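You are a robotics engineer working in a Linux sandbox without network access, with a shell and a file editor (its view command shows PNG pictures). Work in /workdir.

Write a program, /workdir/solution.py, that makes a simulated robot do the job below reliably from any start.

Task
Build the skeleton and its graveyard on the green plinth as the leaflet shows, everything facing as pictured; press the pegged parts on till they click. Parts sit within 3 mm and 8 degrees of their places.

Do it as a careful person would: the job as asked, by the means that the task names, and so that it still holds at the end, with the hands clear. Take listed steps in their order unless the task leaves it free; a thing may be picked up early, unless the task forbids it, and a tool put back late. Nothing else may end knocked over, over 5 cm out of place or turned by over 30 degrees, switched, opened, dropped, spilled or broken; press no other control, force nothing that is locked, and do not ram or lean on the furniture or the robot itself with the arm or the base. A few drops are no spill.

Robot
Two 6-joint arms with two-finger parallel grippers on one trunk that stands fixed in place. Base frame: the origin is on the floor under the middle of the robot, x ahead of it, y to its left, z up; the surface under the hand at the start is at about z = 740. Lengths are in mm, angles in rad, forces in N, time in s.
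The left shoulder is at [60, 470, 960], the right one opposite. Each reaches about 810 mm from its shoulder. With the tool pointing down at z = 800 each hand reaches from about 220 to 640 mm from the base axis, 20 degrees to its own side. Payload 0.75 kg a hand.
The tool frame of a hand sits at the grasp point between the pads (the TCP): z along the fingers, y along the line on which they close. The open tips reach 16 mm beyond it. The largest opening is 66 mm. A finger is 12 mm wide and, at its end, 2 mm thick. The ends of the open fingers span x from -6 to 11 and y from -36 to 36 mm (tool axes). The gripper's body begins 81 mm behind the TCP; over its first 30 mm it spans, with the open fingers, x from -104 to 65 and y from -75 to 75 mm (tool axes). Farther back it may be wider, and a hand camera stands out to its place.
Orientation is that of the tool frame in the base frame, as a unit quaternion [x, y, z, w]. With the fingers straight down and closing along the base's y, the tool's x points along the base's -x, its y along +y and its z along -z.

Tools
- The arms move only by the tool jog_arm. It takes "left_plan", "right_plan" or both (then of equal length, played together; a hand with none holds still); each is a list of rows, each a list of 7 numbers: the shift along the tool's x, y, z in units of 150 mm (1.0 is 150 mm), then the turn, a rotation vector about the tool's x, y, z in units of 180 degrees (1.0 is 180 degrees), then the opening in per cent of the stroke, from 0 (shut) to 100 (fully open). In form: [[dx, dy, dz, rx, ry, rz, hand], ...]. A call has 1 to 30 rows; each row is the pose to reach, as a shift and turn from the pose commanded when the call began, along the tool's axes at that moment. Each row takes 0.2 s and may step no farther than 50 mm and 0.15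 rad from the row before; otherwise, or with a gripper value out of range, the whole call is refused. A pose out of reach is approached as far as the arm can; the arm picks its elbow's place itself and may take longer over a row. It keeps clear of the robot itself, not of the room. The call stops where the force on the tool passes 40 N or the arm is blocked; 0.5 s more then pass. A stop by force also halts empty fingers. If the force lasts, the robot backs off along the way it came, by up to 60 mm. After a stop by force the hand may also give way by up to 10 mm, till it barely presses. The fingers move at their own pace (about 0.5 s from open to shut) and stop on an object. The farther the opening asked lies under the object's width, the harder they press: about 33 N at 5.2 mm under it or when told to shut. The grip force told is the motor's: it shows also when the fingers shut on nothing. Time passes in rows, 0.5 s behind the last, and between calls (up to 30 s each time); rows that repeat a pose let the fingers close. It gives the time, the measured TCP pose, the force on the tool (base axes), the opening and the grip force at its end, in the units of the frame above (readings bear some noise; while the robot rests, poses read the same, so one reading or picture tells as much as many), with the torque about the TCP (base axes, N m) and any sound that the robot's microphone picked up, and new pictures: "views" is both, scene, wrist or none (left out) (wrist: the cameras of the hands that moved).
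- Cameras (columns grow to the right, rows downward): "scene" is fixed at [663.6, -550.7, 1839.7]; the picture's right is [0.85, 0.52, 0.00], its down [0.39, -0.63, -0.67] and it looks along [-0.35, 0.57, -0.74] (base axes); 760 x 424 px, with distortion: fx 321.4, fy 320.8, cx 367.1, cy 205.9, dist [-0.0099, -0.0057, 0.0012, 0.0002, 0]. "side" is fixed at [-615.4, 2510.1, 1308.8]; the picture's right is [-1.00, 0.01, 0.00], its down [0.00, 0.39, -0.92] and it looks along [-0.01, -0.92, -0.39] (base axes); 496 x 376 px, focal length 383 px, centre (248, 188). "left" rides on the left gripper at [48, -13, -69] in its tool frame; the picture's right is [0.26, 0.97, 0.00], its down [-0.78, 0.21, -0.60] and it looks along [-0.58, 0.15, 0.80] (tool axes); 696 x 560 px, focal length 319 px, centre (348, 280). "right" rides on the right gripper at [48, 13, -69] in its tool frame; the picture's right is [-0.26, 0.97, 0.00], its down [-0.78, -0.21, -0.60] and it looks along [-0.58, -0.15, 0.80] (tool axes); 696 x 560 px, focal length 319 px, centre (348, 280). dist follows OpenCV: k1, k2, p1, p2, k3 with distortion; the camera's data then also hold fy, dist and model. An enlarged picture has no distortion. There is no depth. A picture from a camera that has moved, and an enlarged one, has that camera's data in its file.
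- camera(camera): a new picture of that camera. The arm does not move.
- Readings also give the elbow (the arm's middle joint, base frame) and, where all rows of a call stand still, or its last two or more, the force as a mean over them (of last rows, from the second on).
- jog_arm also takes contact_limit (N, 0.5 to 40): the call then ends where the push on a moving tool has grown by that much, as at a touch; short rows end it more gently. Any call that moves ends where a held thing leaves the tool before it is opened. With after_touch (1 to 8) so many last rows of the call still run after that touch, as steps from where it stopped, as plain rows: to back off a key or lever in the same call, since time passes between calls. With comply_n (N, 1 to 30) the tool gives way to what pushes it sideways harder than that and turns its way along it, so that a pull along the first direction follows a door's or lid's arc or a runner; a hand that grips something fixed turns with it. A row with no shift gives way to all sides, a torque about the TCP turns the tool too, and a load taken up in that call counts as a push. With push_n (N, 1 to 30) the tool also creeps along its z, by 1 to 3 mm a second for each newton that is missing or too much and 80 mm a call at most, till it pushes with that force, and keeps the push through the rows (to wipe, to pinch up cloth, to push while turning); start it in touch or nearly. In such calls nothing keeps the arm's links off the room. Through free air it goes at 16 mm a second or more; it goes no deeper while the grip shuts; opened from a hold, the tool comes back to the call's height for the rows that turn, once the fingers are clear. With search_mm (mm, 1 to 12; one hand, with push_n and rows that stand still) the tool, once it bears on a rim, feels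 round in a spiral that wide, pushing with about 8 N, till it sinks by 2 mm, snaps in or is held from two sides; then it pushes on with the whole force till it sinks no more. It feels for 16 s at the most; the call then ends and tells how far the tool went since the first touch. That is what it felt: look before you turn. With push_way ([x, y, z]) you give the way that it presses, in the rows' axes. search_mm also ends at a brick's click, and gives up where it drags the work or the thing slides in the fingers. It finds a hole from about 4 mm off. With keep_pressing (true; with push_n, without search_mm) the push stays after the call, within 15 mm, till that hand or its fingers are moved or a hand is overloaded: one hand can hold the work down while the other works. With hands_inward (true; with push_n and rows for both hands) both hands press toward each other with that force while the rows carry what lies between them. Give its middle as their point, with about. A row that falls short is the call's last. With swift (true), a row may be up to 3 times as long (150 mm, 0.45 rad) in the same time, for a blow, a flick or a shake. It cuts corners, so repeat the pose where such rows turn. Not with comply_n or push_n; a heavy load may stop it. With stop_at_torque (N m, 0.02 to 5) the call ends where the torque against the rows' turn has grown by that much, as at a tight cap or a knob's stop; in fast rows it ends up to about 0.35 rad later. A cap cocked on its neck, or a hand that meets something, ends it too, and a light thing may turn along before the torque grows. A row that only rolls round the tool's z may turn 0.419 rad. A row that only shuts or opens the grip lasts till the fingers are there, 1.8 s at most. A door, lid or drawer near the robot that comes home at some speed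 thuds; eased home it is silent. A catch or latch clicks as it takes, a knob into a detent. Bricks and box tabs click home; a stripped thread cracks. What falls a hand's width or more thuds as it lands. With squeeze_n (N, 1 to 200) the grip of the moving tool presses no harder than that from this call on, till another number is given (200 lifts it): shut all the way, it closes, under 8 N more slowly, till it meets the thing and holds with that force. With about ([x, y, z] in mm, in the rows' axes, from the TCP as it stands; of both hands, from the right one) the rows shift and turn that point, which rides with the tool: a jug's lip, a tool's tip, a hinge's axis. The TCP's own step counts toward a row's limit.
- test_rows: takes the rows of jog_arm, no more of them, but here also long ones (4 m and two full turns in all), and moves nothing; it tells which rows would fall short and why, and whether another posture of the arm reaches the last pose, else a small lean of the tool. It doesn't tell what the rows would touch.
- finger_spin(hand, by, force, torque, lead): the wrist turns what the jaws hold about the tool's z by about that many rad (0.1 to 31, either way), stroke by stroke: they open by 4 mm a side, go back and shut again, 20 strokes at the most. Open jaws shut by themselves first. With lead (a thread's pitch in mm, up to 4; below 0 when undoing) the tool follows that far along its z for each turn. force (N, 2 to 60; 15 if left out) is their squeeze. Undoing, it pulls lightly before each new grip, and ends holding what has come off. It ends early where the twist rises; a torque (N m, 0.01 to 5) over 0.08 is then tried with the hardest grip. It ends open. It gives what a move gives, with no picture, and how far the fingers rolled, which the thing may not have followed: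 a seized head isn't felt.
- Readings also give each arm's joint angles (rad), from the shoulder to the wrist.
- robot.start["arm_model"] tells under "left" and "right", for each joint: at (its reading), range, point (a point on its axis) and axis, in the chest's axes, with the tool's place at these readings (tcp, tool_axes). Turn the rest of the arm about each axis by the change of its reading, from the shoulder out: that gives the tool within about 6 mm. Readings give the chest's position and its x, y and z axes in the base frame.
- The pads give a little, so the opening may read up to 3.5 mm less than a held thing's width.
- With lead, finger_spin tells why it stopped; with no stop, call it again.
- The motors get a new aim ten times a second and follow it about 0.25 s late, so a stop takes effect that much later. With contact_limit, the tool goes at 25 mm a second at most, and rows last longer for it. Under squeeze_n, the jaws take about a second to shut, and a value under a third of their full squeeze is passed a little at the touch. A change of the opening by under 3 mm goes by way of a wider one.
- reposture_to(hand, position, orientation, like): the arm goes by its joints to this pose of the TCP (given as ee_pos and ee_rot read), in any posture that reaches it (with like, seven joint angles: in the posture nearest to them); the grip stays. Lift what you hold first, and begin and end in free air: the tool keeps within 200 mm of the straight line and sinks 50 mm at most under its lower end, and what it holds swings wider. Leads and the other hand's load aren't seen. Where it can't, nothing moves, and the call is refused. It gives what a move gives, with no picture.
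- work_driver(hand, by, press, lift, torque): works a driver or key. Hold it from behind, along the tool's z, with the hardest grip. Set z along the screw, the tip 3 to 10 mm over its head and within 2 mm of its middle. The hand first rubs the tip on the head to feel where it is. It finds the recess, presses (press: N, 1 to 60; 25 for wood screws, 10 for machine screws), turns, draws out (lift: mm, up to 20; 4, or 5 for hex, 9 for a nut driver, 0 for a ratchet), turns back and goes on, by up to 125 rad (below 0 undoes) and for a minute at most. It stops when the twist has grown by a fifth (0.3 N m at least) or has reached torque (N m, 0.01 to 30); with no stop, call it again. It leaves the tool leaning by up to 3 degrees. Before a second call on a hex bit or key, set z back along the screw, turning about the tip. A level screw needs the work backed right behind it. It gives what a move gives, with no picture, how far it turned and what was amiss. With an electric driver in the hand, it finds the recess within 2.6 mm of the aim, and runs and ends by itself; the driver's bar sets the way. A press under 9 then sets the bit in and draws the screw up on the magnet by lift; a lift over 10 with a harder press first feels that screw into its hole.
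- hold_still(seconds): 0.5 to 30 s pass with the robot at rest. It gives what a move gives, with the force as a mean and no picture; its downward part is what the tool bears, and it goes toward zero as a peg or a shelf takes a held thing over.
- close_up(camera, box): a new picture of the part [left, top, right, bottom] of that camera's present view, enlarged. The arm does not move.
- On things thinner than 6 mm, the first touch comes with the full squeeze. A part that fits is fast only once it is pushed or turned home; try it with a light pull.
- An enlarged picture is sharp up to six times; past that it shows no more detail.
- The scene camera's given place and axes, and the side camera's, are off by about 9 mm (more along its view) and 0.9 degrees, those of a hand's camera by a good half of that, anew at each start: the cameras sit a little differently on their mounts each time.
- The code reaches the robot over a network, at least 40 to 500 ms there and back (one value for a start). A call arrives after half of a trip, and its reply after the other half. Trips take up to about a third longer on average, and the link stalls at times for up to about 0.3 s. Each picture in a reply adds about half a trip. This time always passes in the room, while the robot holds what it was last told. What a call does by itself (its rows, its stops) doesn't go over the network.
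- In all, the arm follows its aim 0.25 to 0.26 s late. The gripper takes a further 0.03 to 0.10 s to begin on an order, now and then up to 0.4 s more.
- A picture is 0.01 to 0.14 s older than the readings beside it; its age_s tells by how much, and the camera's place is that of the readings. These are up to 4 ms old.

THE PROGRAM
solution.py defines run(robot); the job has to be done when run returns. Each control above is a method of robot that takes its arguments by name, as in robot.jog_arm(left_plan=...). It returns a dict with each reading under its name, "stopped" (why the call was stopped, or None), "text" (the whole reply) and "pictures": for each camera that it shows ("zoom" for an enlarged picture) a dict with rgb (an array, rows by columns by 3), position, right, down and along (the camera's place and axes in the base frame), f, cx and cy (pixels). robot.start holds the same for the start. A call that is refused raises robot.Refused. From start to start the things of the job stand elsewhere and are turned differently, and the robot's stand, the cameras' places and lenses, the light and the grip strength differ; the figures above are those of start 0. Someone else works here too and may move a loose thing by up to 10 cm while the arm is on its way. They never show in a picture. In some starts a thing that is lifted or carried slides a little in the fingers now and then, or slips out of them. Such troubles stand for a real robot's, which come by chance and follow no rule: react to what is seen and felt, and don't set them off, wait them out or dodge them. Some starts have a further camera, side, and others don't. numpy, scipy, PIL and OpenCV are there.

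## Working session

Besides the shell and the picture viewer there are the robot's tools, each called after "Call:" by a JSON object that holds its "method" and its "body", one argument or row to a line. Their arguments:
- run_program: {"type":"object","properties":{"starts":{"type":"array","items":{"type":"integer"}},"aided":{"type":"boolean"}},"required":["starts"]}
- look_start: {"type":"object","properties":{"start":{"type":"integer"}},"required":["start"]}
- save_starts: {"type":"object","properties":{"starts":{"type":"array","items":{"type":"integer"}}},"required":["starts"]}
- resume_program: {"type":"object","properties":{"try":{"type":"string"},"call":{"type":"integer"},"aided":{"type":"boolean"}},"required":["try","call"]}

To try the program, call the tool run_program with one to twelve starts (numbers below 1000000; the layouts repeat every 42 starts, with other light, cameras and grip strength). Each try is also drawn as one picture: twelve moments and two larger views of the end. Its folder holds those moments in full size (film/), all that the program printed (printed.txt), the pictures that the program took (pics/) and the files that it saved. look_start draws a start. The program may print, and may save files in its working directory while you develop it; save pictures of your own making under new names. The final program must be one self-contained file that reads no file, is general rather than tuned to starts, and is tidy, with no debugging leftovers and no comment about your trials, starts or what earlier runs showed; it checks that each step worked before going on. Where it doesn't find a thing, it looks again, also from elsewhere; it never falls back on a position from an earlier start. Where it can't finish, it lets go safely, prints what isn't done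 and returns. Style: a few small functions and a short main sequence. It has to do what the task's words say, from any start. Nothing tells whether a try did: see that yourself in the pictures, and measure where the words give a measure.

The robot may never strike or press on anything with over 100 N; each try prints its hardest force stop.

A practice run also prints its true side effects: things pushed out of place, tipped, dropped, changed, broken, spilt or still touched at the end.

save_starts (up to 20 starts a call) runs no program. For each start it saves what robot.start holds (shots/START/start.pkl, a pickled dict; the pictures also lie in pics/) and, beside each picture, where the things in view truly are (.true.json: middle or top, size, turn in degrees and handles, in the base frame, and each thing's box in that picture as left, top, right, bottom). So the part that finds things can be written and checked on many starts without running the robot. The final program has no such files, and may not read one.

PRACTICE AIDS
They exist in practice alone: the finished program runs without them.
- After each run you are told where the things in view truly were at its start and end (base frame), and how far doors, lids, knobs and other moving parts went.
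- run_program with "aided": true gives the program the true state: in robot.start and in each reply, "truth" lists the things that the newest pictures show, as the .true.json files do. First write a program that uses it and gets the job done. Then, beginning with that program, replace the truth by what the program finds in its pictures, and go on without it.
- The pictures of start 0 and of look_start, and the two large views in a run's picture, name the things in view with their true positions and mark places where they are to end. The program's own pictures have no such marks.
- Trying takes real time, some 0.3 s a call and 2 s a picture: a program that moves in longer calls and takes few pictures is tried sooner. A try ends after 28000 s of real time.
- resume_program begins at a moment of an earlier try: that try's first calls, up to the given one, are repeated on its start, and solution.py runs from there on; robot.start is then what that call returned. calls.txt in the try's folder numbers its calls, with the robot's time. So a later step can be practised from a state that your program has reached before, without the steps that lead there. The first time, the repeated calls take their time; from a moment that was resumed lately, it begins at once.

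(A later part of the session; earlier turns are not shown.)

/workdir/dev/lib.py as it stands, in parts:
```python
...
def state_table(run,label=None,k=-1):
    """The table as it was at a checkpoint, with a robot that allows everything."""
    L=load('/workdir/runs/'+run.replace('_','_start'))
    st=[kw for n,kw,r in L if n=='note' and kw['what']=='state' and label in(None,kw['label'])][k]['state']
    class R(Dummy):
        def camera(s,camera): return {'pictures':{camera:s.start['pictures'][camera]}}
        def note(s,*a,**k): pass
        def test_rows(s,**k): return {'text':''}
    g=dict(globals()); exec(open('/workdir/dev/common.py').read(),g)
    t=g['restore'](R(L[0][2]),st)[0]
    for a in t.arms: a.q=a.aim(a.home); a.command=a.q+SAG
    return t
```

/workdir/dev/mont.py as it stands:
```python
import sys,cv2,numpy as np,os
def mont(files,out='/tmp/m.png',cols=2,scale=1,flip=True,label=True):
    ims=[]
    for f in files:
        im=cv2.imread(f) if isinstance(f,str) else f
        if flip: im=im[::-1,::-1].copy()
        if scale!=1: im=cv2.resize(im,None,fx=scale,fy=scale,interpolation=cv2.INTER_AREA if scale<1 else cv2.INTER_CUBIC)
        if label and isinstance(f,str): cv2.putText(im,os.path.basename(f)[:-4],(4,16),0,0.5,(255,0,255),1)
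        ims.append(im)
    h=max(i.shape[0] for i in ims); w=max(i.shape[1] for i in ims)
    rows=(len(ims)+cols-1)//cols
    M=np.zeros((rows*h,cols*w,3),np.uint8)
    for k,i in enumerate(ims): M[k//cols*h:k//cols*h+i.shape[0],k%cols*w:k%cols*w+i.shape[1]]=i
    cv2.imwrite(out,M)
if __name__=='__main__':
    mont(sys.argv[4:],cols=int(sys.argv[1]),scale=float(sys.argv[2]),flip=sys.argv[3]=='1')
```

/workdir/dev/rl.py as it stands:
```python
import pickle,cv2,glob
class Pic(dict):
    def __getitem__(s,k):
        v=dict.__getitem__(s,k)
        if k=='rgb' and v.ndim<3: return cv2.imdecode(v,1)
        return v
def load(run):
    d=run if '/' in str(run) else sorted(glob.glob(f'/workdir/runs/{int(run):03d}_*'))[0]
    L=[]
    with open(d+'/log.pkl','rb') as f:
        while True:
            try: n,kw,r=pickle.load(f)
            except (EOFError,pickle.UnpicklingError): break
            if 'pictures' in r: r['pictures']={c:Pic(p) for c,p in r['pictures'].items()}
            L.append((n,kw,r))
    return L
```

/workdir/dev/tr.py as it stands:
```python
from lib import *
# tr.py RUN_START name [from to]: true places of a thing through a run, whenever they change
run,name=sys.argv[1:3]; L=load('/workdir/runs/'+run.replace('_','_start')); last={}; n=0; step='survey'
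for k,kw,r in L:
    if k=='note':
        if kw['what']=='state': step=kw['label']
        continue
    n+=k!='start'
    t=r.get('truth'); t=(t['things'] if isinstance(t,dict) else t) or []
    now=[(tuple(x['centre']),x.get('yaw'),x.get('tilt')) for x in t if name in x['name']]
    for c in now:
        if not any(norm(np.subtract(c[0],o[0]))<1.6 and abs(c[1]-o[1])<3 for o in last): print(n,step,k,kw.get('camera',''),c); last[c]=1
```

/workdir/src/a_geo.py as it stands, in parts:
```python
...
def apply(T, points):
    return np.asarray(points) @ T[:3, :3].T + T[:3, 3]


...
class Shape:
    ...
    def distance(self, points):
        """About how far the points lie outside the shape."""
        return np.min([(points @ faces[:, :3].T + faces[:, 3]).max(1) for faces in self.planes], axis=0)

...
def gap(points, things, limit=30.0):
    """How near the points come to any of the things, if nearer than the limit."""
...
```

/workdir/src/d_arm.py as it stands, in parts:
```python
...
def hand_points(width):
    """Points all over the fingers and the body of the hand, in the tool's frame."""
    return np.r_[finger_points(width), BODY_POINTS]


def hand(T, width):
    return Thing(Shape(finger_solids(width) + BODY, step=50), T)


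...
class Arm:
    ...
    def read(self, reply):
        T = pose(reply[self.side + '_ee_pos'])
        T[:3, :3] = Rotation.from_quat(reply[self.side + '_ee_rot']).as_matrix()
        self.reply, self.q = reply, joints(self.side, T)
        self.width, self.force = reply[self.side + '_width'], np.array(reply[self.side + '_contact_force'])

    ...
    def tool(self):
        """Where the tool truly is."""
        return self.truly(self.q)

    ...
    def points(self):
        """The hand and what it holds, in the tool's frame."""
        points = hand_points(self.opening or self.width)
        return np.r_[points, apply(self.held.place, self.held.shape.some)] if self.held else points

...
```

```bash
cd /workdir/dev; export OMP_NUM_THREADS=1; sed -n 293,319p ../runs/038_start64/out.txt | cut -c1-220; cat > calls.py <<'E'
from lib import *
# calls.py RUN_START from to [name]
run=sys.argv[1]; a,b=map(int,sys.argv[2:4]); L=load('/workdir/runs/'+run.replace('_','_start')); n=0
for k,kw,r in L:
    if k=='note': continue
    n+=k!='start'
    if a<=n<=b:
        t=r.get('truth'); t=(t['things'] if isinstance(t,dict) else t) or []
        s=next((s for s in('left','right') if s+'_plan' in kw),None)
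        print(n,k,s or kw.get('camera',''),len(kw[s+'_plan']) if s else '',*([np.round(r[s+'_ee_pos']),r[s+'_width'],np.round(r[s+'_contact_force'])] if s and k=='jog_arm' else []),*[(x['centre'],x['yaw'],x.get('tilt')) for x in t if len(sys.argv)>4 and sys.argv[4] in x['name']])
E
python calls.py 038_64 820 872 cross; python fits.py 038_64:backbone
```

```text
===== BACKBONE call 809 real 2125
  plan backbone right cost 0.0 lean 0.0 0.0 w 20 from [489.1 -89. ] goal [330.4  -2.7 810.3  -0.   -0.  -90.6]
  locate backbone 0.69 5.68 [ 1.2  0.6 -0.8 -0.2 -0.1 -1.8]
  sighted backbone 0.6 [-0.3 -0.1 -1.2 -0.3 -0.3 -0.5]
  sighted backbone 0.57 [-0.3  0.1 -1.4 -0.1 -0.1 -0.1]
  width 17.9 20 [ 0.1  0.  -1.2]
  lock right 0.66 1358.52 [-1.7  1.2 -0.1 -0.3 -0.1 -0.1]
  watch 0.13 270 [-0.  -1.  -0.3] [-0.4 -1.   1.9 -1.4  1.1  1.8]
  lock left 0.68 1673.97 [ 1.7 -0.8  0.2  0.4  0.2  0. ]
    swung 0.5 0.58 [-5.4  1.4 -0.9 -0.3  4.8  0.7]
  measure [-4.1  0.9 25.3  0.   4.3  0.1] dH [-3.  -1.6  1.4  0.2 -4.4 -0.1] dB [ 0.1  0.1 -0.3] [-0.6 -0.2  0.3] 0.65 0.61 0.54 0.69 0.58 0.40
    aimed 4 [-1.1 -0.1 11.9] 0.66
  measure [ 0.5 -0.1 10.5  0.1 -0.7 -0.2] dH [ 1.2  0.3  0.5 -0.1  1.   0.2] dB [ 0.1 -0.3  0.9] [-0.4  0.   0.1] 0.60 0.57 0.53 0.68 0.55 0.45
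    aimed 1 [-0.7  0.7 10.2] 0.33
    dip 0 [ 1.6 -0.4  5.9]
    dip 4 [ 1.7 -0.4  5.9]
    dip 6 [-0.   0.6  5.8]
    dip 8 [-0.1  0.8  5.7]
  measure [-2.2  0.2  0.3 -0.4 -0.9 -0.1] dH [-2.   0.3  4.3 -0.4  0.1 -0.2] dB [0.4 0.2 0.9] [ 1.3 -1.1  0.9] 0.60 0.52 0.54 0.47 0.59 0.45
      | heard: snap
    aimed 0 [-0.3 -0.1  8.6] 0.4
    swung 0.5 0.52 [ 2.2  1.8  7.   2.1 -3.7  0.8]
  measure [ 1.9 -1.5 11.9 -0.7 -0.5  0.3] dH [ 2.8  0.3 -3.6  0.4  1.   0. ] dB [1.  1.9 0.4] [-0.3  1.7  1.6] 0.38 0.35 0.27! 0.28! 0.50 0.62
  TROUBLE in insert: the backbone and its seat cannot be made out
  lock left 0.64 1423.73 [ 5.6 -0.4 -1.8 -0.  -0.6  0.5]
  check left 0.58 0.54 134.34 0.51 [-0.6  0.4 -0.   0.2 -0.   0.3]
===== RIBCAGE call 871 real 2292
820 jog_arm right 30 [488. -82. 833.] 32.7 [1. 1. 3.] ([347.0, -67.0, 780.0], -90.0, 0)
821 jog_arm right 1 [488. -82. 834.] 32.7 [-2. -1.  0.] ([347.0, -67.0, 780.0], -90.0, 0)
822 close_up right  ([347.0, -67.0, 780.0], -90.0, 0)
823 close_up right  ([347.0, -67.0, 780.0], -90.0, 0)
824 jog_arm right 8 [487. -84. 787.] 32.7 [ 6.  3. -2.] ([347.0, -67.0, 780.0], -90.0, 0)
825 jog_arm right 4 [488. -82. 791.] 32.7 [10.  9. -1.] ([347.0, -67.0, 780.0], -90.0, 0)
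826 jog_arm right 4 [488. -81. 795.] 32.7 [-4. -3. -0.] ([347.0, -67.0, 780.0], -90.0, 0)
827 jog_arm right 4 [488. -79. 796.] 32.7 [ 4.  4. -1.] ([347.0, -67.0, 780.0], -90.0, 0)
828 close_up right  ([347.0, -67.0, 780.0], -90.0, 0)
829 jog_arm right 9 [490. -81. 773.] 32.7 [ 3.  3. -1.] ([347.0, -67.0, 780.0], -90.0, 0)
830 jog_arm right 4 [489. -81. 772.] 32.7 [ 6.  5. -1.] ([347.0, -67.0, 780.0], -90.0, 0)
831 jog_arm right 4 [488. -81. 772.] 32.7 [ 3.  3. -1.] ([347.0, -67.0, 780.0], -90.0, 0)
832 jog_arm right 4 [489. -81. 772.] 32.7 [10.  9. -2.] ([347.0, -67.0, 780.0], -90.0, 0)
833 jog_arm right 4 [488. -82. 772.] 32.7 [ 3.  2. -1.] ([347.0, -67.0, 780.0], -90.0, 0)
834 jog_arm right 3 [487. -82. 773.] 17.9 [-5. -5.  1.] ([347.0, -67.0, 780.0], -90.0, 0)
835 jog_arm right 11 [487. -83. 791.] 17.9 [ 1.  0. -2.] ([347.0, -67.0, 780.0], -90.0, 0)
836 test_rows right 18 ([347.0, -67.0, 780.0], -90.0, 0)
837 jog_arm right 20 [328.   6. 886.] 17.9 [ 2.  2. -0.] ([347.0, -67.0, 780.0], -90.0, 0)
838 close_up right  ([347.0, -67.0, 780.0], -90.0, 0)
839 jog_arm right 8 [332.   8. 871.] 17.9 [-3. -5. -1.] ([347.0, -67.0, 780.0], -90.0, 0)
840 jog_arm right 4 [330.   7. 868.] 17.9 [-2. -3. -0.] ([347.0, -67.0, 780.0], -90.0, 0)
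841 test_rows left 25 ([347.0, -67.0, 780.0], -90.0, 0)
842 test_rows left 25 ([347.0, -67.0, 780.0], -90.0, 0)
843 jog_arm left 27 [346. 172. 893.] 66.1 [-0.  2. -1.] ([347.0, -67.0, 780.0], -90.0, 0)
844 close_up left  ([347.0, -67.0, 780.0], -90.0, 0)
845 close_up right  ([347.0, -67.0, 780.0], -90.0, 0)
846 close_up left  ([347.0, -67.0, 780.0], -90.0, 0)
847 jog_arm right 11 [329.   8. 855.] 17.9 [2. 4. 1.] ([347.0, -67.0, 780.0], -90.0, 0)
848 jog_arm right 8 [329.   4. 851.] 17.9 [-2. -3. -0.] ([347.0, -67.0, 780.0], -90.0, 0)
849 jog_arm right 7 [329.   6. 854.] 17.9 [-4. -4. -1.] ([347.0, -67.0, 780.0], -90.0, 0)
850 jog_arm right 7 [332.   7. 854.] 17.9 [-2. -1. -2.] ([347.0, -67.0, 780.0], -90.0, 0)
851 jog_arm right 7 [329.   6. 855.] 17.9 [-1. -5.  0.] ([347.0, -67.0, 780.0], -90.0, 0)
852 jog_arm right 7 [330.   8. 855.] 17.9 [5. 7. 1.] ([347.0, -67.0, 780.0], -90.0, 0)
853 jog_arm right 7 [330.   7. 855.] 17.9 [-0. -1. -0.] ([347.0, -67.0, 780.0], -90.0, 0)
854 close_up right  ([347.0, -67.0, 780.0], -90.0, 0)
855 close_up left  ([347.0, -67.0, 780.0], -90.0, 0)
856 jog_arm right 7 [330.   8. 855.] 17.9 [3. 7. 1.] ([347.0, -67.0, 780.0], -90.0, 0)
857 jog_arm right 6 [329.   6. 850.] 17.9 [-6. -9.  2.] ([347.0, -67.0, 780.0], -90.0, 0)
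858 jog_arm right 6 [329.   6. 850.] 17.9 [-4. -9.  3.] ([347.0, -67.0, 780.0], -90.0, 0)
859 jog_arm right 6 [330.   7. 850.] 17.9 [-3. -6.  8.] ([347.0, -67.0, 780.0], -90.0, 0)
860 jog_arm right 6 [330.   8. 850.] 17.9 [-5. -9.  8.] ([347.0, -67.0, 780.0], -90.0, 0)
861 close_up right  ([347.0, -67.0, 780.0], -90.0, 0)
862 close_up left  ([346.0, -70.0, 780.0], -91.0, 0)
863 jog_arm right 10 [332.   3. 852.] 17.9 [ 6.  9. -3.] ([347.0, -74.0, 791.0], -91.0, 2)
864 jog_arm right 10 [331.   2. 855.] 17.9 [ 2.  6. -3.] ([347.0, -75.0, 794.0], -91.0, 2)
865 jog_arm right 9 [330.   5. 858.] 17.9 [ 5.  9. -4.] ([346.0, -71.0, 797.0], -91.0, 2)
866 close_up right  ([346.0, -71.0, 797.0], -91.0, 2)
867 close_up left  ([346.0, -71.0, 797.0], -91.0, 2)
868 jog_arm right 3 [330.   5. 860.] 27.7 [ 3.  4. -1.] ([311.0, -114.0, 754.0], -17.0, 106)
869 jog_arm right 11 [330.   7. 909.] 27.7 [-1.  1. -0.] ([311.0, -114.0, 754.0], -17.0, 106)
870 close_up left  ([311.0, -114.0, 754.0], -17.0, 106)
871 close_up left  ([311.0, -114.0, 754.0], -17.0, 106)
872 test_rows left 25 ([311.0, -114.0, 754.0], -17.0, 106)
038_64:backbone ['0rba', '1rba', '2rba', '3rpe', '4lpe', '5rpeba', '6lpeba', '7rpeba', '8lpeba', '9rpeba', '10lpeba', '11rpeba', '12lpeba', '13lpe', '14lba']
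```

```bash
cd /workdir/dev; export OMP_NUM_THREADS=1; python calls.py 038_73 992 1030 "arm bone" | cut -c1-200; python fits.py 038_57:arm 038_73:arm; python - <<'E'
from lib import *
L=[x for x in load('/workdir/runs/038_start64') if x[0]!='note']
for n in (860,861,862,863): print(n,L[n][0],[l for l in L[n][2]['text'].split('\n') if not l.startswith(('left_','right_','chest'))])
E
```

```text
992 test_rows left 19 ([465.0, -7.0, 768.0], 180.0, 4) ([303.0, 21.0, 869.0], -180.0, 4)
993 test_rows right 30 ([465.0, -7.0, 768.0], 180.0, 4) ([303.0, 21.0, 869.0], -180.0, 4)
994 test_rows left 19 ([465.0, -7.0, 768.0], 180.0, 4) ([303.0, 21.0, 869.0], -180.0, 4)
995 jog_arm left 21 [ 334.  405. 1028.] 66.1 [-3. -0. -2.] ([465.0, -7.0, 768.0], 180.0, 4) ([303.0, 21.0, 869.0], -180.0, 4)
996 test_rows right 30 ([465.0, -7.0, 768.0], 180.0, 4) ([303.0, 21.0, 869.0], -180.0, 4)
997 jog_arm right 30 [ 331. -399. 1035.] 16.0 [5. 2. 2.] ([465.0, -7.0, 768.0], 180.0, 4) ([303.0, 21.0, 869.0], -180.0, 4)
998 jog_arm right 3 [ 331. -399. 1035.] 16.0 [-0. -1. -0.] ([465.0, -7.0, 768.0], 180.0, 4) ([303.0, 21.0, 869.0], -180.0, 4)
999 test_rows right 30 ([465.0, -7.0, 768.0], 180.0, 4) ([303.0, 21.0, 869.0], -180.0, 4)
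1000 test_rows right 30 ([465.0, -7.0, 768.0], 180.0, 4) ([303.0, 21.0, 869.0], -180.0, 4)
1001 test_rows right 30 ([465.0, -7.0, 768.0], 180.0, 4) ([303.0, 21.0, 869.0], -180.0, 4)
1002 jog_arm right 30 [460.  -6. 865.] 20.9 [ -8. -10.   1.] ([465.0, -7.0, 768.0], 180.0, 4) ([303.0, 21.0, 869.0], -180.0, 4)
1003 jog_arm right 7 [459.  -6. 860.] 20.9 [-0.  0.  0.] ([465.0, -7.0, 768.0], 180.0, 4) ([303.0, 21.0, 869.0], -180.0, 4)
1004 close_up right  ([465.0, -7.0, 768.0], 180.0, 4) ([303.0, 21.0, 869.0], -180.0, 4)
1005 close_up right  ([465.0, -7.0, 768.0], 180.0, 4) ([303.0, 21.0, 869.0], -180.0, 4)
1006 jog_arm right 8 [475.  -7. 820.] 20.9 [-1. -2.  1.] ([465.0, -7.0, 768.0], 180.0, 4) ([303.0, 21.0, 869.0], -180.0, 4)
1007 jog_arm right 4 [475.  -6. 822.] 20.9 [-6. -7. -1.] ([465.0, -7.0, 768.0], 180.0, 4) ([303.0, 21.0, 869.0], -180.0, 4)
1008 close_up right  ([465.0, -7.0, 768.0], 180.0, 4) ([303.0, 21.0, 869.0], -180.0, 4)
1009 jog_arm right 9 [487.  -4. 808.] 20.9 [7. 7. 8.] ([465.0, -7.0, 768.0], 180.0, 4) ([303.0, 21.0, 869.0], -180.0, 4)
1010 jog_arm right 4 [487.  -7. 808.] 20.9 [-5. -9.  7.] ([465.0, -7.0, 768.0], 180.0, 4) ([303.0, 20.0, 869.0], 180.0, 4)
1011 jog_arm right 4 [486.  -5. 808.] 20.9 [-4. -8.  8.] ([465.0, -7.0, 768.0], 180.0, 4) ([302.0, 20.0, 869.0], 180.0, 4)
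1012 jog_arm right 4 [487.  -5. 808.] 20.9 [ 8.  7. 12.] ([465.0, -7.0, 768.0], 180.0, 4) ([302.0, 20.0, 869.0], 180.0, 4)
1013 jog_arm right 4 [486.  -6. 808.] 20.9 [ 1. -2. 13.] ([465.0, -7.0, 768.0], 180.0, 4) ([302.0, 20.0, 869.0], 180.0, 4)
1014 jog_arm right 3 [486.  -6. 808.] 0.0 [-2. -5. 12.] ([465.0, -7.0, 768.0], 180.0, 4) ([302.0, 20.0, 869.0], 180.0, 4)
1015 jog_arm right 3 [487.  -5. 809.] 16.0 [ 0. -0.  0.] ([465.0, -7.0, 768.0], 180.0, 4) ([302.0, 20.0, 869.0], 180.0, 4)
1016 jog_arm right 11 [464.  -4. 833.] 16.0 [ 6. 10. -0.] ([465.0, -7.0, 768.0], 180.0, 4) ([293.0, 20.0, 869.0], 179.0, 4)
1017 test_rows right 30 ([465.0, -7.0, 768.0], 180.0, 4) ([293.0, 20.0, 869.0], 179.0, 4)
1018 jog_arm right 30 [ 365. -369. 1025.] 16.0 [5. 2. 0.] ([465.0, -7.0, 768.0], 180.0, 4) ([293.0, 20.0, 869.0], 179.0, 4)
1019 jog_arm right 8 [ 328. -396. 1024.] 16.0 [-2. -0. -1.] ([465.0, -7.0, 768.0], 180.0, 4) ([293.0, 20.0, 869.0], 179.0, 4)
1020 test_rows right 13 ([465.0, -7.0, 768.0], 180.0, 4) ([293.0, 20.0, 869.0], 179.0, 4)
1021 jog_arm right 15 [ 462. -142. 1056.] 65.7 [-10.  -6.  -5.] ([465.0, -7.0, 768.0], 180.0, 4) ([293.0, 20.0, 869.0], 179.0, 4)
1022 camera right  ([465.0, -7.0, 768.0], 180.0, 4) ([293.0, 20.0, 869.0], 179.0, 4)
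1023 close_up right  ([465.0, -7.0, 768.0], 180.0, 4) ([293.0, 20.0, 869.0], 179.0, 4)
1024 close_up right  ([465.0, -7.0, 768.0], 180.0, 4) ([293.0, 20.0, 869.0], 179.0, 4)
1025 close_up right  ([465.0, -7.0, 768.0], 180.0, 4) ([293.0, 20.0, 869.0], 179.0, 4)
1026 test_rows right 13 ([465.0, -7.0, 768.0], 180.0, 4) ([293.0, 20.0, 869.0], 179.0, 4)
1027 jog_arm right 15 [ 331. -398. 1028.] 65.7 [-4.  0. -2.] ([465.0, -7.0, 768.0], 180.0, 4) ([293.0, 20.0, 869.0], 179.0, 4)
1028 test_rows left 13 ([465.0, -7.0, 768.0], 180.0, 4) ([293.0, 20.0, 869.0], 179.0, 4)
1029 jog_arm left 15 [ 467.  147. 1055.] 66.1 [-5.  4. -2.] ([465.0, -7.0, 768.0], 180.0, 4) ([293.0, 20.0, 869.0], 179.0, 4)
1030 camera left  ([465.0, -7.0, 768.0], 180.0, 4) ([293.0, 20.0, 869.0], 179.0, 4)
038_57:arm ['0lra', '1lar', '2l', '3lar', '4l', '5r', '6rar', '7r', '8l', '9lar', '10l', '11lar', '12lar', '13r', '14rar', '15rar', '16r']
038_73:arm ['0rra', '1rar', '2rar', '3rri', '4lri', '5rriar', '6lriar', '7rriar', '8lriar', '9rriar', '10lriar', '11rriar', '12lriar', '13lri', '14lar', '15rra', '16rar', '17rar', '18r', '19rar', '20rar', '21rar', '22l', '23r', '24rar', '25rar', '26rar', '27rar', '28rar', '29rar', '30l', '31lar', '32lar', '33lar', '34lar', '35lar', '36lar', '37r', '38rar', '39rar', '40rar', '41rar', '42rar', '43rar', '44l', '45r', '46rar', '47l', '48rar', '49r', '50rar', '51r', '52rar', '53r', '54rar', '55r', '56rar', '57rar', '58rar', '59rar']
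860 jog_arm ['clock: 1595.5', "right joints allow a turn about the tool's z of: [3.491, -2.618]"]
861 close_up ['2.19 times; it has an f, cx and cy of its own']
862 close_up ['3.94 times; it has an f, cx and cy of its own']
863 jog_arm ['clock: 1601.0', "right joints allow a turn about the tool's z of: [3.491, -2.618]", 'heard: snap']
```

```bash
cd /workdir/dev; export OMP_NUM_THREADS=1; cat > t60.py <<'E'
from lib import *
t=state_table('038_73','arm',-1)
L=[x for x in load('/workdir/runs/038_start73') if x[0]!='note']
a=t.arms[1]
for n in (1006,1009,1013,1016):
    a.read(L[n][2]); H=hand(a.tool,21)
    print(n,a.q,a.tool[:3,2],a.tool[:3,0])
    for th in t.things:
        d=H.shape.distance(apply(inv(a.tool),apply(th.T,th.shape.points))); i=d.argmin()
        if d[i]<20: print('   ',th.name,round(d[i],1),apply(inv(a.tool)@th.T,th.shape.points[i]),'pts',round(gap(apply(a.tool,hand_points(21)),[th]),1))
E
python t60.py; rm -f /tmp/m.png; python fits.py 038_73:arm:15,16,17,r17 038_57:arm:0,r0,1,r1
```

```text
1006 [ 0.92 -0.37  0.57 -0.28  1.17 -2.14] [ 0.32 -0.01 -0.95] [ 0.95 -0.    0.32]
    arm 7.1 [-111.14  -26.68 -110.65] pts 18.5
    arm 13.2 [-10.41  -1.3   29.22] pts 16.3
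    ribcage 0.8 [-104.82    7.54  -97.42] pts 6.5
    backbone 19.5 [-123.46    6.51  -61.57] pts 24.6
    raven 19.6 [-118.45  -66.24  -61.43] pts 23.3
1009 [ 0.91 -0.3   0.48 -0.28  1.18 -2.15] [ 0.33 -0.   -0.94] [ 0.94 -0.02  0.33]
    rack 10.3 [-9.4   4.46 25.55] pts 11.4
    arm 14.3 [-118.32  -22.92 -127.48] pts 30.0
    arm 4.8 [-2.67  5.18 20.77] pts 6.2
    ribcage 7.7 [-111.72   10.4  -114.05] pts 19.9
    raven 17.1 [-121.09  -62.48  -72.19] pts 19.0
1013 [ 0.91 -0.31  0.5  -0.28  1.17 -2.15] [ 0.33 -0.   -0.95] [ 0.95 -0.02  0.33]
    rack 9.5 [-8.27 -3.06 25.46] pts 11.0
    arm 13.4 [-117.39  -24.05 -127.34] pts 30.0
    arm 5.8 [-5.57  4.12 20.91] pts 7.0
    ribcage 6.8 [-110.77    9.28 -113.92] pts 18.5
    raven 16.1 [-120.06  -63.6   -72.04] pts 18.0
1016 [ 0.94 -0.39  0.57 -0.28  1.21 -2.14] [ 0.32 -0.02 -0.95] [0.95 0.01 0.32]
    arm 1.3 [-105.34  -24.37  -95.52] pts 7.1
    ribcage -4.0 [-100.      9.29  -84.98] pts 1.3
```

View /tmp/m.png

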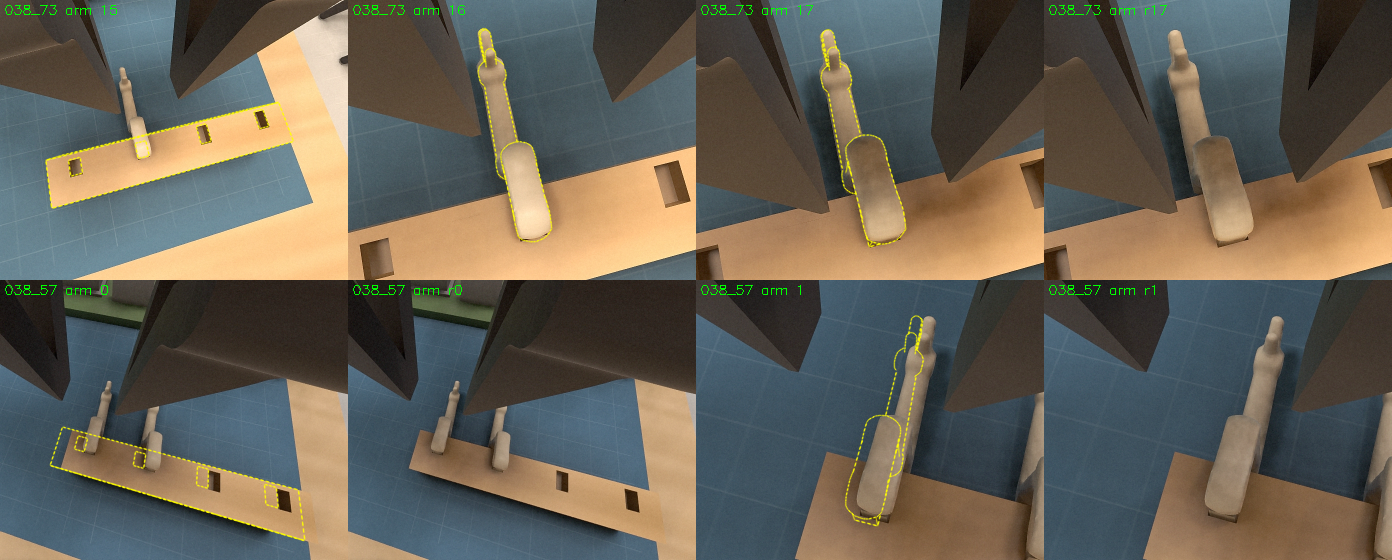

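```bash
cd /workdir/dev; export OMP_NUM_THREADS=1; for s in 69 70 73 71; do echo "--- $s"; grep -m1 -B5 -A9 "^TROUBLE" ../runs/038_start$s/out.txt | cut -c1-180; done; python tr.py 038_69 pelvis | head -5; python tr.py 038_70 plinth | head; python tr.py 038_73 skull | head -5; python tr.py 038_71 pelvis | head -12; grep -B8 -A6 "^STOP" ../runs/038_start61/out.txt | cut -c1-420
```

```text
--- 69
  set down [ 0.  -0.4  0.6 -0.1  0.1 -0.4]
  plan pelvis left cost 3.05 lean 0.0 0.0 w 18 from [382.3  41.7] goal [278.8 149.8 740.    0.    0.   90. ]
  locate pelvis 0.63 7.48 [-2.  -3.5  0.4 -0.5 -0.   0.1]
  sighted pelvis 0.59 [ 0.  -0.1  0.1 -0.5 -0.1  0. ]
  sighted pelvis 0.15 [-0.3  2.8  0.2 -0.  -0.   0.4]
TROUBLE Lost(pelvis)
  sight [322.6  46.5] 0.69 8.81 106.82 [-0. -0. -1.]
found again pelvis None [328.7  54.7 753.6] [ 0. -0. -1.]
  plan pelvis left cost 2.77 lean 0.0 0.0 w 18 from [328.7  54.7] goal [278.8 149.8 740.    0.    0.   90. ]
  locate pelvis 0.71 7.89 [-1.  -3.4  0.9  0.2 -0.4  0.1]
  sighted pelvis 0.67 [ 0.3  0.1  0.6  0.2 -0.5 -0. ]
  sighted pelvis 0.64 [ 0.2 -0.2  0.4  0.4 -0.1  0. ]
  width 18.0 18 [ 0.1  0.  -0.5]
  set down [ 0.3 -0.7  0.5 -0.2 -0.   0.1]
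  plan plinth right cost 0.0 lean 0.0 0.0 w 46 from [ 418.4 -115.6] goal [310.   0. 740.   0.   0. -90.]
--- 70
  set down [ 0.9 -1.1  0.3 -0.3 -0.2  0.1]
  plan plinth right cost 0.0 lean 0.0 0.0 w 46 from [ 482.2 -207. ] goal [310.   0. 740.   0.   0. -90.]
  locate plinth 0.9 9.45 [ 0.1  0.1  0.2 -0.2 -0.1 -0.1]
  sighted plinth 0.9 [ 0.  -0.2  0.1 -0.2 -0.2  0. ]
  sighted plinth 0.14 [-5.3  5.3 -0.5  0.   0.2 -0.4]
TROUBLE Lost(plinth)
found plinth 0.84 13.8 [ 510.1 -176.2  740.    -0.1   -0.5  -84. ]
  plan plinth right cost 0.0 lean 0.0 0.0 w 46 from [ 510.1 -176.2] goal [310.   0. 740.   0.   0. -90.]
  locate plinth 0.91 9.72 [-0.7 -0.2 -0.2 -0.2 -0.1 -0. ]
  sighted plinth 0.91 [ 0.1 -0.2 -0.3 -0.2 -0.2 -0. ]
  sighted plinth 0.91 [ 0.   0.1 -0.7 -0.  -0.  -0. ]
  width 44.0 46 [ 0.2  0.  -0.2]
  low way 85 -0.11 1
  set down [-1.   1.   0.9  0.3  0.   0.3]
===== FENCE call 260 real 1159
--- 73
  sighted hat 0.76 [-0.7 -0.2  2.   0.3 -0.7 -0.3]
  width 25.1 26 [-0.2  0.   0.4]
  set down [ 0.9  0.9  1.3  0.1 -0.1 -0.2]
  plan skull right cost 3.17 lean 0.0 0.0 w 39 from [308.8 -32.1] goal [ 418.4 -281.2  740.    -0.    -0.   -90. ]
  locate skull 0.25 4.72 [ 23.6 -25.5   1.4   0.4   0.3 -32.1]
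TROUBLE Lost(skull)
  sight [286.3  -6.8] 0.87 4.74 123.37 [ 0.  0. -1.]
found again skull None [279.4  -7.3 772.6] [ 0. -0. -1.]
  plan backbone right cost 2.15 lean 0.0 0.0 w 20 from [385.4   8. ] goal [ 413.4 -285.6  740.     0.     0.     0. ]
  locate backbone 0.8 5.83 [ 1.2 -1.9 -0.5 -0.1 -0.1 -1.6]
  sighted backbone 0.69 [ 0.  -0.2 -0.6 -0.1 -0.2 -0.1]
  sighted backbone 0.57 [-0.1 -0.1 -0.6  0.1 -0.2  0.1]
  width 17.9 20 [-0.  -0.   0.3]
  set down [ 2.1  0.8  2.2  0.1 -0.5 -0.1]
  plan skull right cost 3.85 lean 0.0 0.0 w 39 from [279.4  -7.8] goal [ 478.4 -281.2  740.    -0.    -0.   -90. ]
--- 71
  sighted pelvis 0.56 [ 0.2 -0.4  0.1 -0.3 -0.2 -0.4]
  width 10.6 11 [-0.4  0.  -0.9]
  set down [-0.1  0.  -0.4  0.4 -0.1  0.4]
  plan pelvis right cost 0.25 lean 0.0 0.0 w 18 from [446.8 -73.2] goal [333.2  -4.  793.3   0.    0.  -90. ]
  locate pelvis 0.74 7.63 [ -4.9  18.4   0.6  -0.4   0.2 -35.9]
TROUBLE Trouble('the pelvis stands otherwise than was thought')
  plan pelvis right cost 0.25 lean 0.0 0.0 w 18 from [456.5 -56.9] goal [333.2  -4.  793.3   0.    0.  -90. ]
  locate pelvis 0.74 7.98 [ 0.1  0.4  0.7  0.4  0.2 -0. ]
  sighted pelvis 0.71 [-0.3  0.1  0.6  0.5  0.2 -0. ]
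  sighted pelvis 0.7 [-0.2 -0.1  0.5  0.2  0.2 -0.1]
  width 17.9 18 [-0.2  0.   0. ]
  lock right 0.75 1682.44 [ 1.3  0.5 -0.1  0.  -0.3  0.3]
  watch 1.51 270 [-0.  -1.  -0.3] [-0.4 -1.   1.9 -1.4  1.1  1.8]
  lock left 0.64 1734.53 [-0.4  0.1  0.8  0.   0.1 -0.2]
  measure [-0.2  0.7 25.8 -0.1  0.  -0.3] dH [-0.3  0.6 -0.1  0.1 -0.   0.1] dB [-0.9  0.2  0.1] [-0.2  0.   0.2] 0.69 0.70 0.54 0.68 0.52 0.65
0 survey start  ((378.0, 41.0, 753.0), -121.0, 0)
209 survey jog_arm  ((324.0, 54.0, 753.0), -121.0, 0)
233 survey jog_arm  ((325.0, 52.0, 754.0), -121.0, 0)
234 survey jog_arm  ((325.0, 53.0, 770.0), -121.0, 0)
236 survey jog_arm  ((271.0, 150.0, 769.0), -89.0, 1)
0 survey start  ((475.0, -214.0, 771.0), -85.0, 0)
224 survey jog_arm  ((502.0, -183.0, 771.0), -85.0, 0)
251 survey jog_arm  ((503.0, -184.0, 777.0), -85.0, 0)
253 survey jog_arm  ((390.0, -84.0, 856.0), -88.0, 0)
254 survey jog_arm  ((308.0, -6.0, 854.0), -91.0, 0)
255 survey jog_arm  ((307.0, -7.0, 774.0), -91.0, 0)
256 survey jog_arm  ((306.0, -6.0, 776.0), -91.0, 0)
257 survey jog_arm  ((306.0, -6.0, 778.0), -91.0, 0)
258 survey jog_arm  ((307.0, -4.0, 773.0), -91.0, 1)
259 survey jog_arm  ((304.0, -4.0, 771.0), -90.0, 0)
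0 survey start  ((312.0, -31.0, 773.0), -174.0, 0)
171 survey jog_arm  ((280.0, -3.0, 773.0), -177.0, 3)
220 survey jog_arm  ((281.0, -2.0, 786.0), -177.0, 0)
222 survey jog_arm  ((481.0, -279.0, 784.0), -91.0, 1)
224 survey jog_arm  ((481.0, -279.0, 779.0), -90.0, 1)
0 survey start  ((535.0, 36.0, 753.0), -92.0, 0)
640 pelvis jog_arm  ((537.0, 37.0, 753.0), -92.0, 0)
644 pelvis jog_arm  ((538.0, 37.0, 754.0), -97.0, 4)
645 pelvis jog_arm  ((549.0, 32.0, 762.0), -131.0, 7)
647 pelvis jog_arm  ((458.0, -58.0, 771.0), -84.0, 8)
648 pelvis jog_arm  ((455.0, -58.0, 763.0), -84.0, 8)
649 pelvis jog_arm  ((455.0, -58.0, 755.0), -84.0, 9)
650 pelvis jog_arm  ((454.0, -55.0, 753.0), -81.0, 0)
676 pelvis jog_arm  ((455.0, -54.0, 769.0), -81.0, 0)
678 pelvis jog_arm  ((332.0, 0.0, 865.0), -90.0, 0)
680 pelvis jog_arm  ((332.0, -1.0, 833.0), -90.0, 1)
688 pelvis jog_arm  ((331.0, 0.0, 819.0), -90.0, 0)
  measure [-0.2  1.   0.2 -1.   0.1  0.2] dH [-0.2  0.1 -0.3 -0.1 -0.7  0.4] dB [-1.2 -0.1  0. ] [-0.7 -0.2  0.1] 0.55 0.71 0.47 0.61 0.46 0.72
  lock left 0.54 3096.75 [-0.9  0.6  0.1 -0.1  0.3  0.2]
  check left 0.57 0.4 244.75 1.34 [-2.5  2.   1.1 -0.8  0.  -1.2]
===== HAT call 1081 real 3550
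  plan hat right cost 1.26 lean 10.0 10.0 w 26 from [ 234.  -330.2] goal [329.7  -9.  942.7   0.    0.   89.3]
  locate hat 0.65 6.72 [-0.3  0.6  1.2  0.1  0.  -0.3]
  sighted hat 0.57 [-0.1 -0.1  0.6  0.5  0.2  0.3]
  sighted hat 0.69 [-0.2 -0.4  1.8  0.1 -0.5 -0.3]
STOP None [ 0.8 -1.1  2.3 -0.2  0.5 -0.4] [0.8 2.  1.1] right hand out of reach, approached as far as the arm can: row 1 (row 1: the arm would meet the robot's body; short by 6.0 mm and 0.017 rad) | right joints allow a turn about the tool's z of: [3.316, -2.618]
TROUBLE Trouble('the arm could not get there')
  plan hat right cost 1.26 lean 10.0 10.0 w 26 from [ 233.8 -329.5] goal [329.7  -9.  942.7  -0.   -0.  -90.7]
  locate hat 0.73 9.32 [ 0.2 -0.7  2.4 -0.1  0.1  0.4]
  sighted hat 0.7 [ 1.  -0.2  2.6  0.   0.3 -0.7]
  sighted hat 0.69 [ 0.8 -0.3  1.8  0.   0.7  0.1]
  width 25.2 26 [ 0.3  0.  -0.6]
```

```bash
cd /workdir; for f in runs/03[458]_*/out.txt; do python - $f <<'E'
import sys,re
steps=[['S',[]]]
for l in open(sys.argv[1]):
    if l.startswith('====='): steps.append([l.split()[1],[]])
    else: steps[-1][1].append(l.strip())
o=[]
for n,L in steps:
    if n.lower() in ('pumpkin', 'raven', 'pelvis', 'backbone', 'ribcage', 'skull', 'hat') and any(l.startswith('check') for l in L):
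        p=[l.split()[1] for l in L if l.startswith('press')]
        o.append(n[:3].lower()+':'+(p[-1] if p else '-')+('' if any('snap' in l for l in L) else '!!NOSNAP'))
    elif any('heard' in l for l in L): o.append(n+' '+[l for l in L if 'heard' in l][0][-30:])
print(sys.argv[1][5:16],*o)
E
done; awk '/===== SKULL/{p=1} /===== HAT/{p=0} p' runs/038_start65/out.txt | cut -c1-170
```

```text
034_start10 PUMPKIN | heard: snap RAVEN | heard: snap PELVIS | heard: snap BACKBONE | heard: snap RIBCAGE  heard: snap | stops so far: 1 SKULL  heard: snap | stops so far: 1 HAT  heard: snap | stops so far: 1
034_start11 PUMPKIN | heard: snap RAVEN | heard: snap PELVIS | heard: snap BACKBONE | heard: snap RIBCAGE | heard: snap SKULL | heard: snap HAT | heard: snap
034_start12 PUMPKIN | heard: snap RAVEN | heard: snap PELVIS | heard: snap BACKBONE | heard: snap RIBCAGE | heard: snap SKULL | heard: snap HAT | heard: snap
034_start13 PUMPKIN | heard: snap RAVEN | heard: snap PELVIS | heard: snap BACKBONE | heard: snap RIBCAGE | heard: snap SKULL | heard: snap HAT | heard: snap
034_start14
034_start5/ PUMPKIN | heard: pop
034_start6/ PUMPKIN | heard: snap RAVEN | heard: snap
034_start7/ PUMPKIN | heard: snap RAVEN | heard: snap PELVIS | heard: snap
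034_start8/
034_start9/
035_start14 pum:2 rav:2 pel:4 bac:2 rib:- sku:4 hat:4
035_start15
035_start16 pum:- rav:4 pel:4 bac:4 rib:4 sku:4 hat:6
035_start17 pum:2
035_start18 pum:- rav:- pel:4 bac:2 rib:4 sku:- hat:2
035_start19 pum:2
035_start20 pum:2 rav:- pel:2 bac:- rib:-
035_start21
035_start22 pum:2 rav:2 pel:- bac:2 rib:4 sku:2 hat:2
035_start24 pum:2 rav:2 pel:4 bac:2 rib:2 sku:2 hat:4
035_start26 pum:2 rav:2 pel:4 bac:4 rib:2 sku:2 hat:4
035_start9/
038_start51 pum:4 rav:- pel:2 bac:4 rib:2 sku:4 hat:2
038_start57 pum:2 rav:2 pel:4 bac:2 rib:4
038_start59 pum:- rav:2 pel:2 bac:4 rib:2 sku:2 hat:4
038_start61 pum:2 rav:- pel:4 bac:2 rib:4 sku:4 hat:-
038_start64 pum:4 rav:- pel:4 bac:- rib:4 sku:- hat:-
038_start65 pum:4 rav:2 pel:- bac:2 rib:4 sku:- hat:4
038_start67 pum:4 rav:2 pel:2 bac:4 rib:4 sku:4 hat:2
038_start69 pum:2 rav:- pel:- bac:2 rib:4 sku:- hat:4
038_start70 pum:8 rav:2 pel:4 bac:4 rib:4 sku:2 hat:-
038_start71 pum:2 rav:2 pel:6 bac:4 rib:4 sku:- hat:2
038_start73 pum:2 rav:2 pel:- bac:4 rib:2
038_start74 pum:2 rav:2 pel:4 bac:2 rib:2 sku:6 hat:-
===== SKULL call 1028 real 3063
  plan skull right cost 0.63 lean 5.0 5.0 w 39 from [ 533.5 -122.7] goal [325.6   2.3 883.3   0.    0.  -89.8]
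  locate skull 0.8 3.92 [-0.9 -0.2  0.5 -1.1  0.1 -1.5]
  sighted skull 0.74 [-0.1 -0.5  0.3 -1.   0.1  0.1]
  sighted skull 0.74 [-0.1  0.2 -0.4 -0.2  0.1 -0.2]
  width 38.6 39 [-0.1 -0.   1.6]
  lock right 0.68 1306.18 [-1.2 -0.8  0.  -0.2  0.1  0.4]
  watch 0.02 210 [-0.2 -0.9 -0.3] [-0.4 -0.7  1.4 -1.3  1.5  0.6]
  lock left 0.6 3326.35 [ 0.9  0.9 -0.3 -0.  -0.4 -0.3]
    swung 0.45 0.46 [-2.3  1.1 -1.4  0.4  0.1 -0.8]
  measure [-2.2  1.2 24.   0.2  0.8  1.7] dH [ 0.3 -0.6  1.   0.8  0.5 -1.5] dB [0.1 0.  0.3] [ 0.3 -0.1 -0.2] 0.64 0.70 0.48 0.64 0.45 0.56
    aimed 6 [-1.6  0.   9.7] 2.17
    swung 0.47 0.46 [-2.   0.3  0.2  0.1  0.3 -0.2]
  measure [-1.6 -0.1  9.6  0.1  0.4  0.7] dH [-0.2  0.1  0.1  0.2  0.1 -0.6] dB [0.1 0.  0. ] [-0.1  0.  -0.1] 0.64 0.72 0.47 0.61 0.47 0.56
    aimed 2 [-0.1 -0.3  9.7] 0.56
    dip 0 [-0.5 -0.4  7.3]
    dip 4 [-1.2  0.2  7. ]
    dip 6 [-1.6  0.5  7. ]
    dip 8 [-1.   0.2  6.9]
    swung 0.45 0.46 [-3.1  0.9  0.5  0.2  1.  -1.1]
  measure [-1.1  0.1  7.  -0.   0.2  1. ] dH [-0.1 -0.  -0.   0.2  0.1 -0.4] dB [ 0.   0.1 -0. ] [-0.2  0.2 -0.1] 0.63 0.72 0.47 0.60 0.45 0.58
    aimed 0 [-0.1  0.5  9.4] 0.38
    swung 0.48 0.48 [-1.3 -0.4  0.3 -0.3  0.1 -1.3]
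  measure [ 0.8 -0.3  9.4 -0.4  0.4  1.2] dH [-0.5  0.9  0.2 -0.1 -0.4 -0.3] dB [ 0.2 -0.2 -0.2] [-0.2 -0.2  0.2] 0.62 0.70 0.47 0.59 0.48 0.58
    aimed 1 [-0.5  0.3 10.2] 0.13
    dip 0 [-1.   0.6  7.4]
    dip 4 [-0.6  0.4  7.3]
    dip 6 [-0.3  0.3  7.2]
    dip 8 [-1.   0.9  7.1]
    swung 0.47 0.46 [-3.2  1.   0.3 -0.3 -0.6 -1. ]
  measure [-1.6  0.9  7.  -0.3  0.7  1.3] dH [ 0.4 -0.9  0.   0.2 -0.2 -0. ] dB [-0.4  0.2  0.2] [-0.   0.4 -0.1] 0.63 0.68 0.47 0.59 0.47 0.60
    aimed 3 [-0.6  0.6  9. ] 0.55
    swung 0.48 0.48 [-2.4  0.8  0.5 -0.1  0.5  0.6]
  measure [-0.9  0.9  9.1 -0.2  0.7  1.6] dH [ 0.3  0.2  0.1  0.2 -0.  -0.3] dB [ 0.3 -0.1 -0.1] [-0.1 -0.2  0.2] 0.62 0.67 0.47 0.60 0.48 0.59
    aimed 4 [-1.1  0.3  9.5] 0.78
    dip 0 [-0.8 -0.   7. ]
    dip 4 [-1.   0.1  6.9]
    dip 6 [-1.4  0.5  6.8]
    dip 8 [-1.2  0.4  6.8]
    swung 0.47 0.47 [-2.8  0.8  0.5 -0.3  0.4  0.6]
  measure [-0.8  0.1  6.9 -0.6  0.7  1.9] dH [-0.  -0.1 -0.1  0.  -0.1 -0.2] dB [-0.4  0.1  0. ] [-0.1  0.3 -0.2] 0.62 0.70 0.47 0.59 0.47 0.58
    aimed 3 [-0.7  0.3 11.7] 0.17
    swung 0.5 0.51 [-2.7  0.4  0.3  0.2  1.   0.1]
  measure [-1.   0.3 11.6  0.3  0.3 -0.3] dH [-0.3  0.1  0.1  0.2  0.1  0.2] dB [ 0.1 -0.2 -0. ] [-0.  -0.2  0.2] 0.63 0.74 0.47 0.61 0.50 0.59
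    aimed 0 [-1.   0.3 11.6] 0.4
    dip 0 [-0.7  0.3  7.1]
    dip 4 [-0.7  0.3  7. ]
    dip 6 [-0.7  0.6  6.9]
    dip 8 [-1.6  1.1  7. ]
    swung 0.48 0.48 [-3.5  0.9  0.3 -0.3  0.8 -0.2]
  measure [-1.7  0.7  6.8  0.4  0.3 -0.5] dH [ 0.2 -0.1  0.2  0.2 -0.1  0.1] dB [-0.1  0.5  0.1] [-0.1  0.3 -0.2] 0.62 0.74 0.47 0.59 0.48 0.58
    aimed 4 [-0.4  0.6 11.1] 0.38
    swung 0.46 0.46 [-1.8  0.4  0.5  0.   0.1 -1.3]
  measure [-1.7  1.2 11.7  0.4  1.6 -0.6] dH [ 0.1 -0.1 -0.3  1.1  0.2  0.2] dB [ 0.1 -0.2 -0.2] [ 0.1 -0.3  0.2] 0.62 0.75 0.48 0.60 0.46 0.62
    aimed 3 [-0.2  0.  13.6] 0.67
    dip 0 [-2.   0.9  7.2]
    dip 4 [-2.   1.   7.1]
    dip 6 [-1.4  0.9  7.2]
    dip 8 [-2.3  1.4  7.1]
    swung 0.48 0.48 [-2.7  0.2  0.2 -0.4 -0.4 -0. ]
  measure [-2.4  1.1  7.   0.6  1.9 -0.3] dH [-0.2 -0.3 -0.   0.5  0.  -0. ] dB [-0.6  0.1  0.1] [ 0.2  0.2 -0.2] 0.63 0.73 0.47 0.59 0.48 0.68
  watch 0.51 340 [ 0.2 -0.9 -0.3] [-0.2 -1.5  2.3 -1.4  1.2  1.2]
  lock left 0.63 2424.0 [ 0.  -0.3  0.7 -0.1  0.4 -0.1]
    swung 0.47 0.47 [-2.9 -0.8  0.7  0.3 -0.9  1.2]
  measure [-2.6  1.2  7.1  0.8  1.9 -0. ] dH [ 0.4  0.1  0.1  0.1  0.1 -0.3] dB [ 0.2  0.2 -0.2] [ 0.2  0.1 -0.2] 0.63 0.72 0.47 0.62 0.47 0.68
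    aimed 4 [ 0.  -0.3 10.9] 0.76
    swung 0.45 0.47 [-3.  -1.3  1.1  0.8 -2.1 -0.7]
  measure [-0.1 -0.4 11.1 -0.  -0.  -0.3] dH [-0.4  0.1 -0.2  0.  -0.   0. ] dB [ 0.2 -0.2  0. ] [ 0.1 -0.2  0.1] 0.62 0.76 0.46 0.60 0.45 0.68
    aimed 1 [-0.7 -0.2 11.7] 0.45
    dip 0 [-0.7  0.3  5.9]
    dip 4 [-0.3  0.1  1.2]
    swung 0.47 0.47 [-2.7 -0.8  0.8 -0.2 -0.5  0.4]
  measure [-0.3  0.5  1.  -0.5 -0.5 -0. ] dH [ 0.2  0.2 -0.   0.1 -0.3  0. ] dB [ 0.2 -0.5  0.2] [ 0.1 -0.1 -0.2] 0.61 0.73 0.45 0.62 0.47 0.71
      | heard: snap
    swung 0.45 0.45 [-2.3 -1.1  1.   0.1 -1.5  0.3]
  measure [-0.3  0.9  0.2 -1.  -0.5 -0. ] dH [-0.2 -0.2 -0.1  0.1 -0.1  0.1] dB [ 0.4 -1.1 -0. ] [ 0.6 -1.4  0.3] 0.63 0.74 0.46 0.65 0.45 0.70
  lock left 0.62 2236.24 [-0.7  0.   0.1 -0.4  0.4  0.2]
  check left 0.52 0.44 263.33 0.95 [-3.9 -0.1  1.7 -0.7 -0.7  0.3]
```

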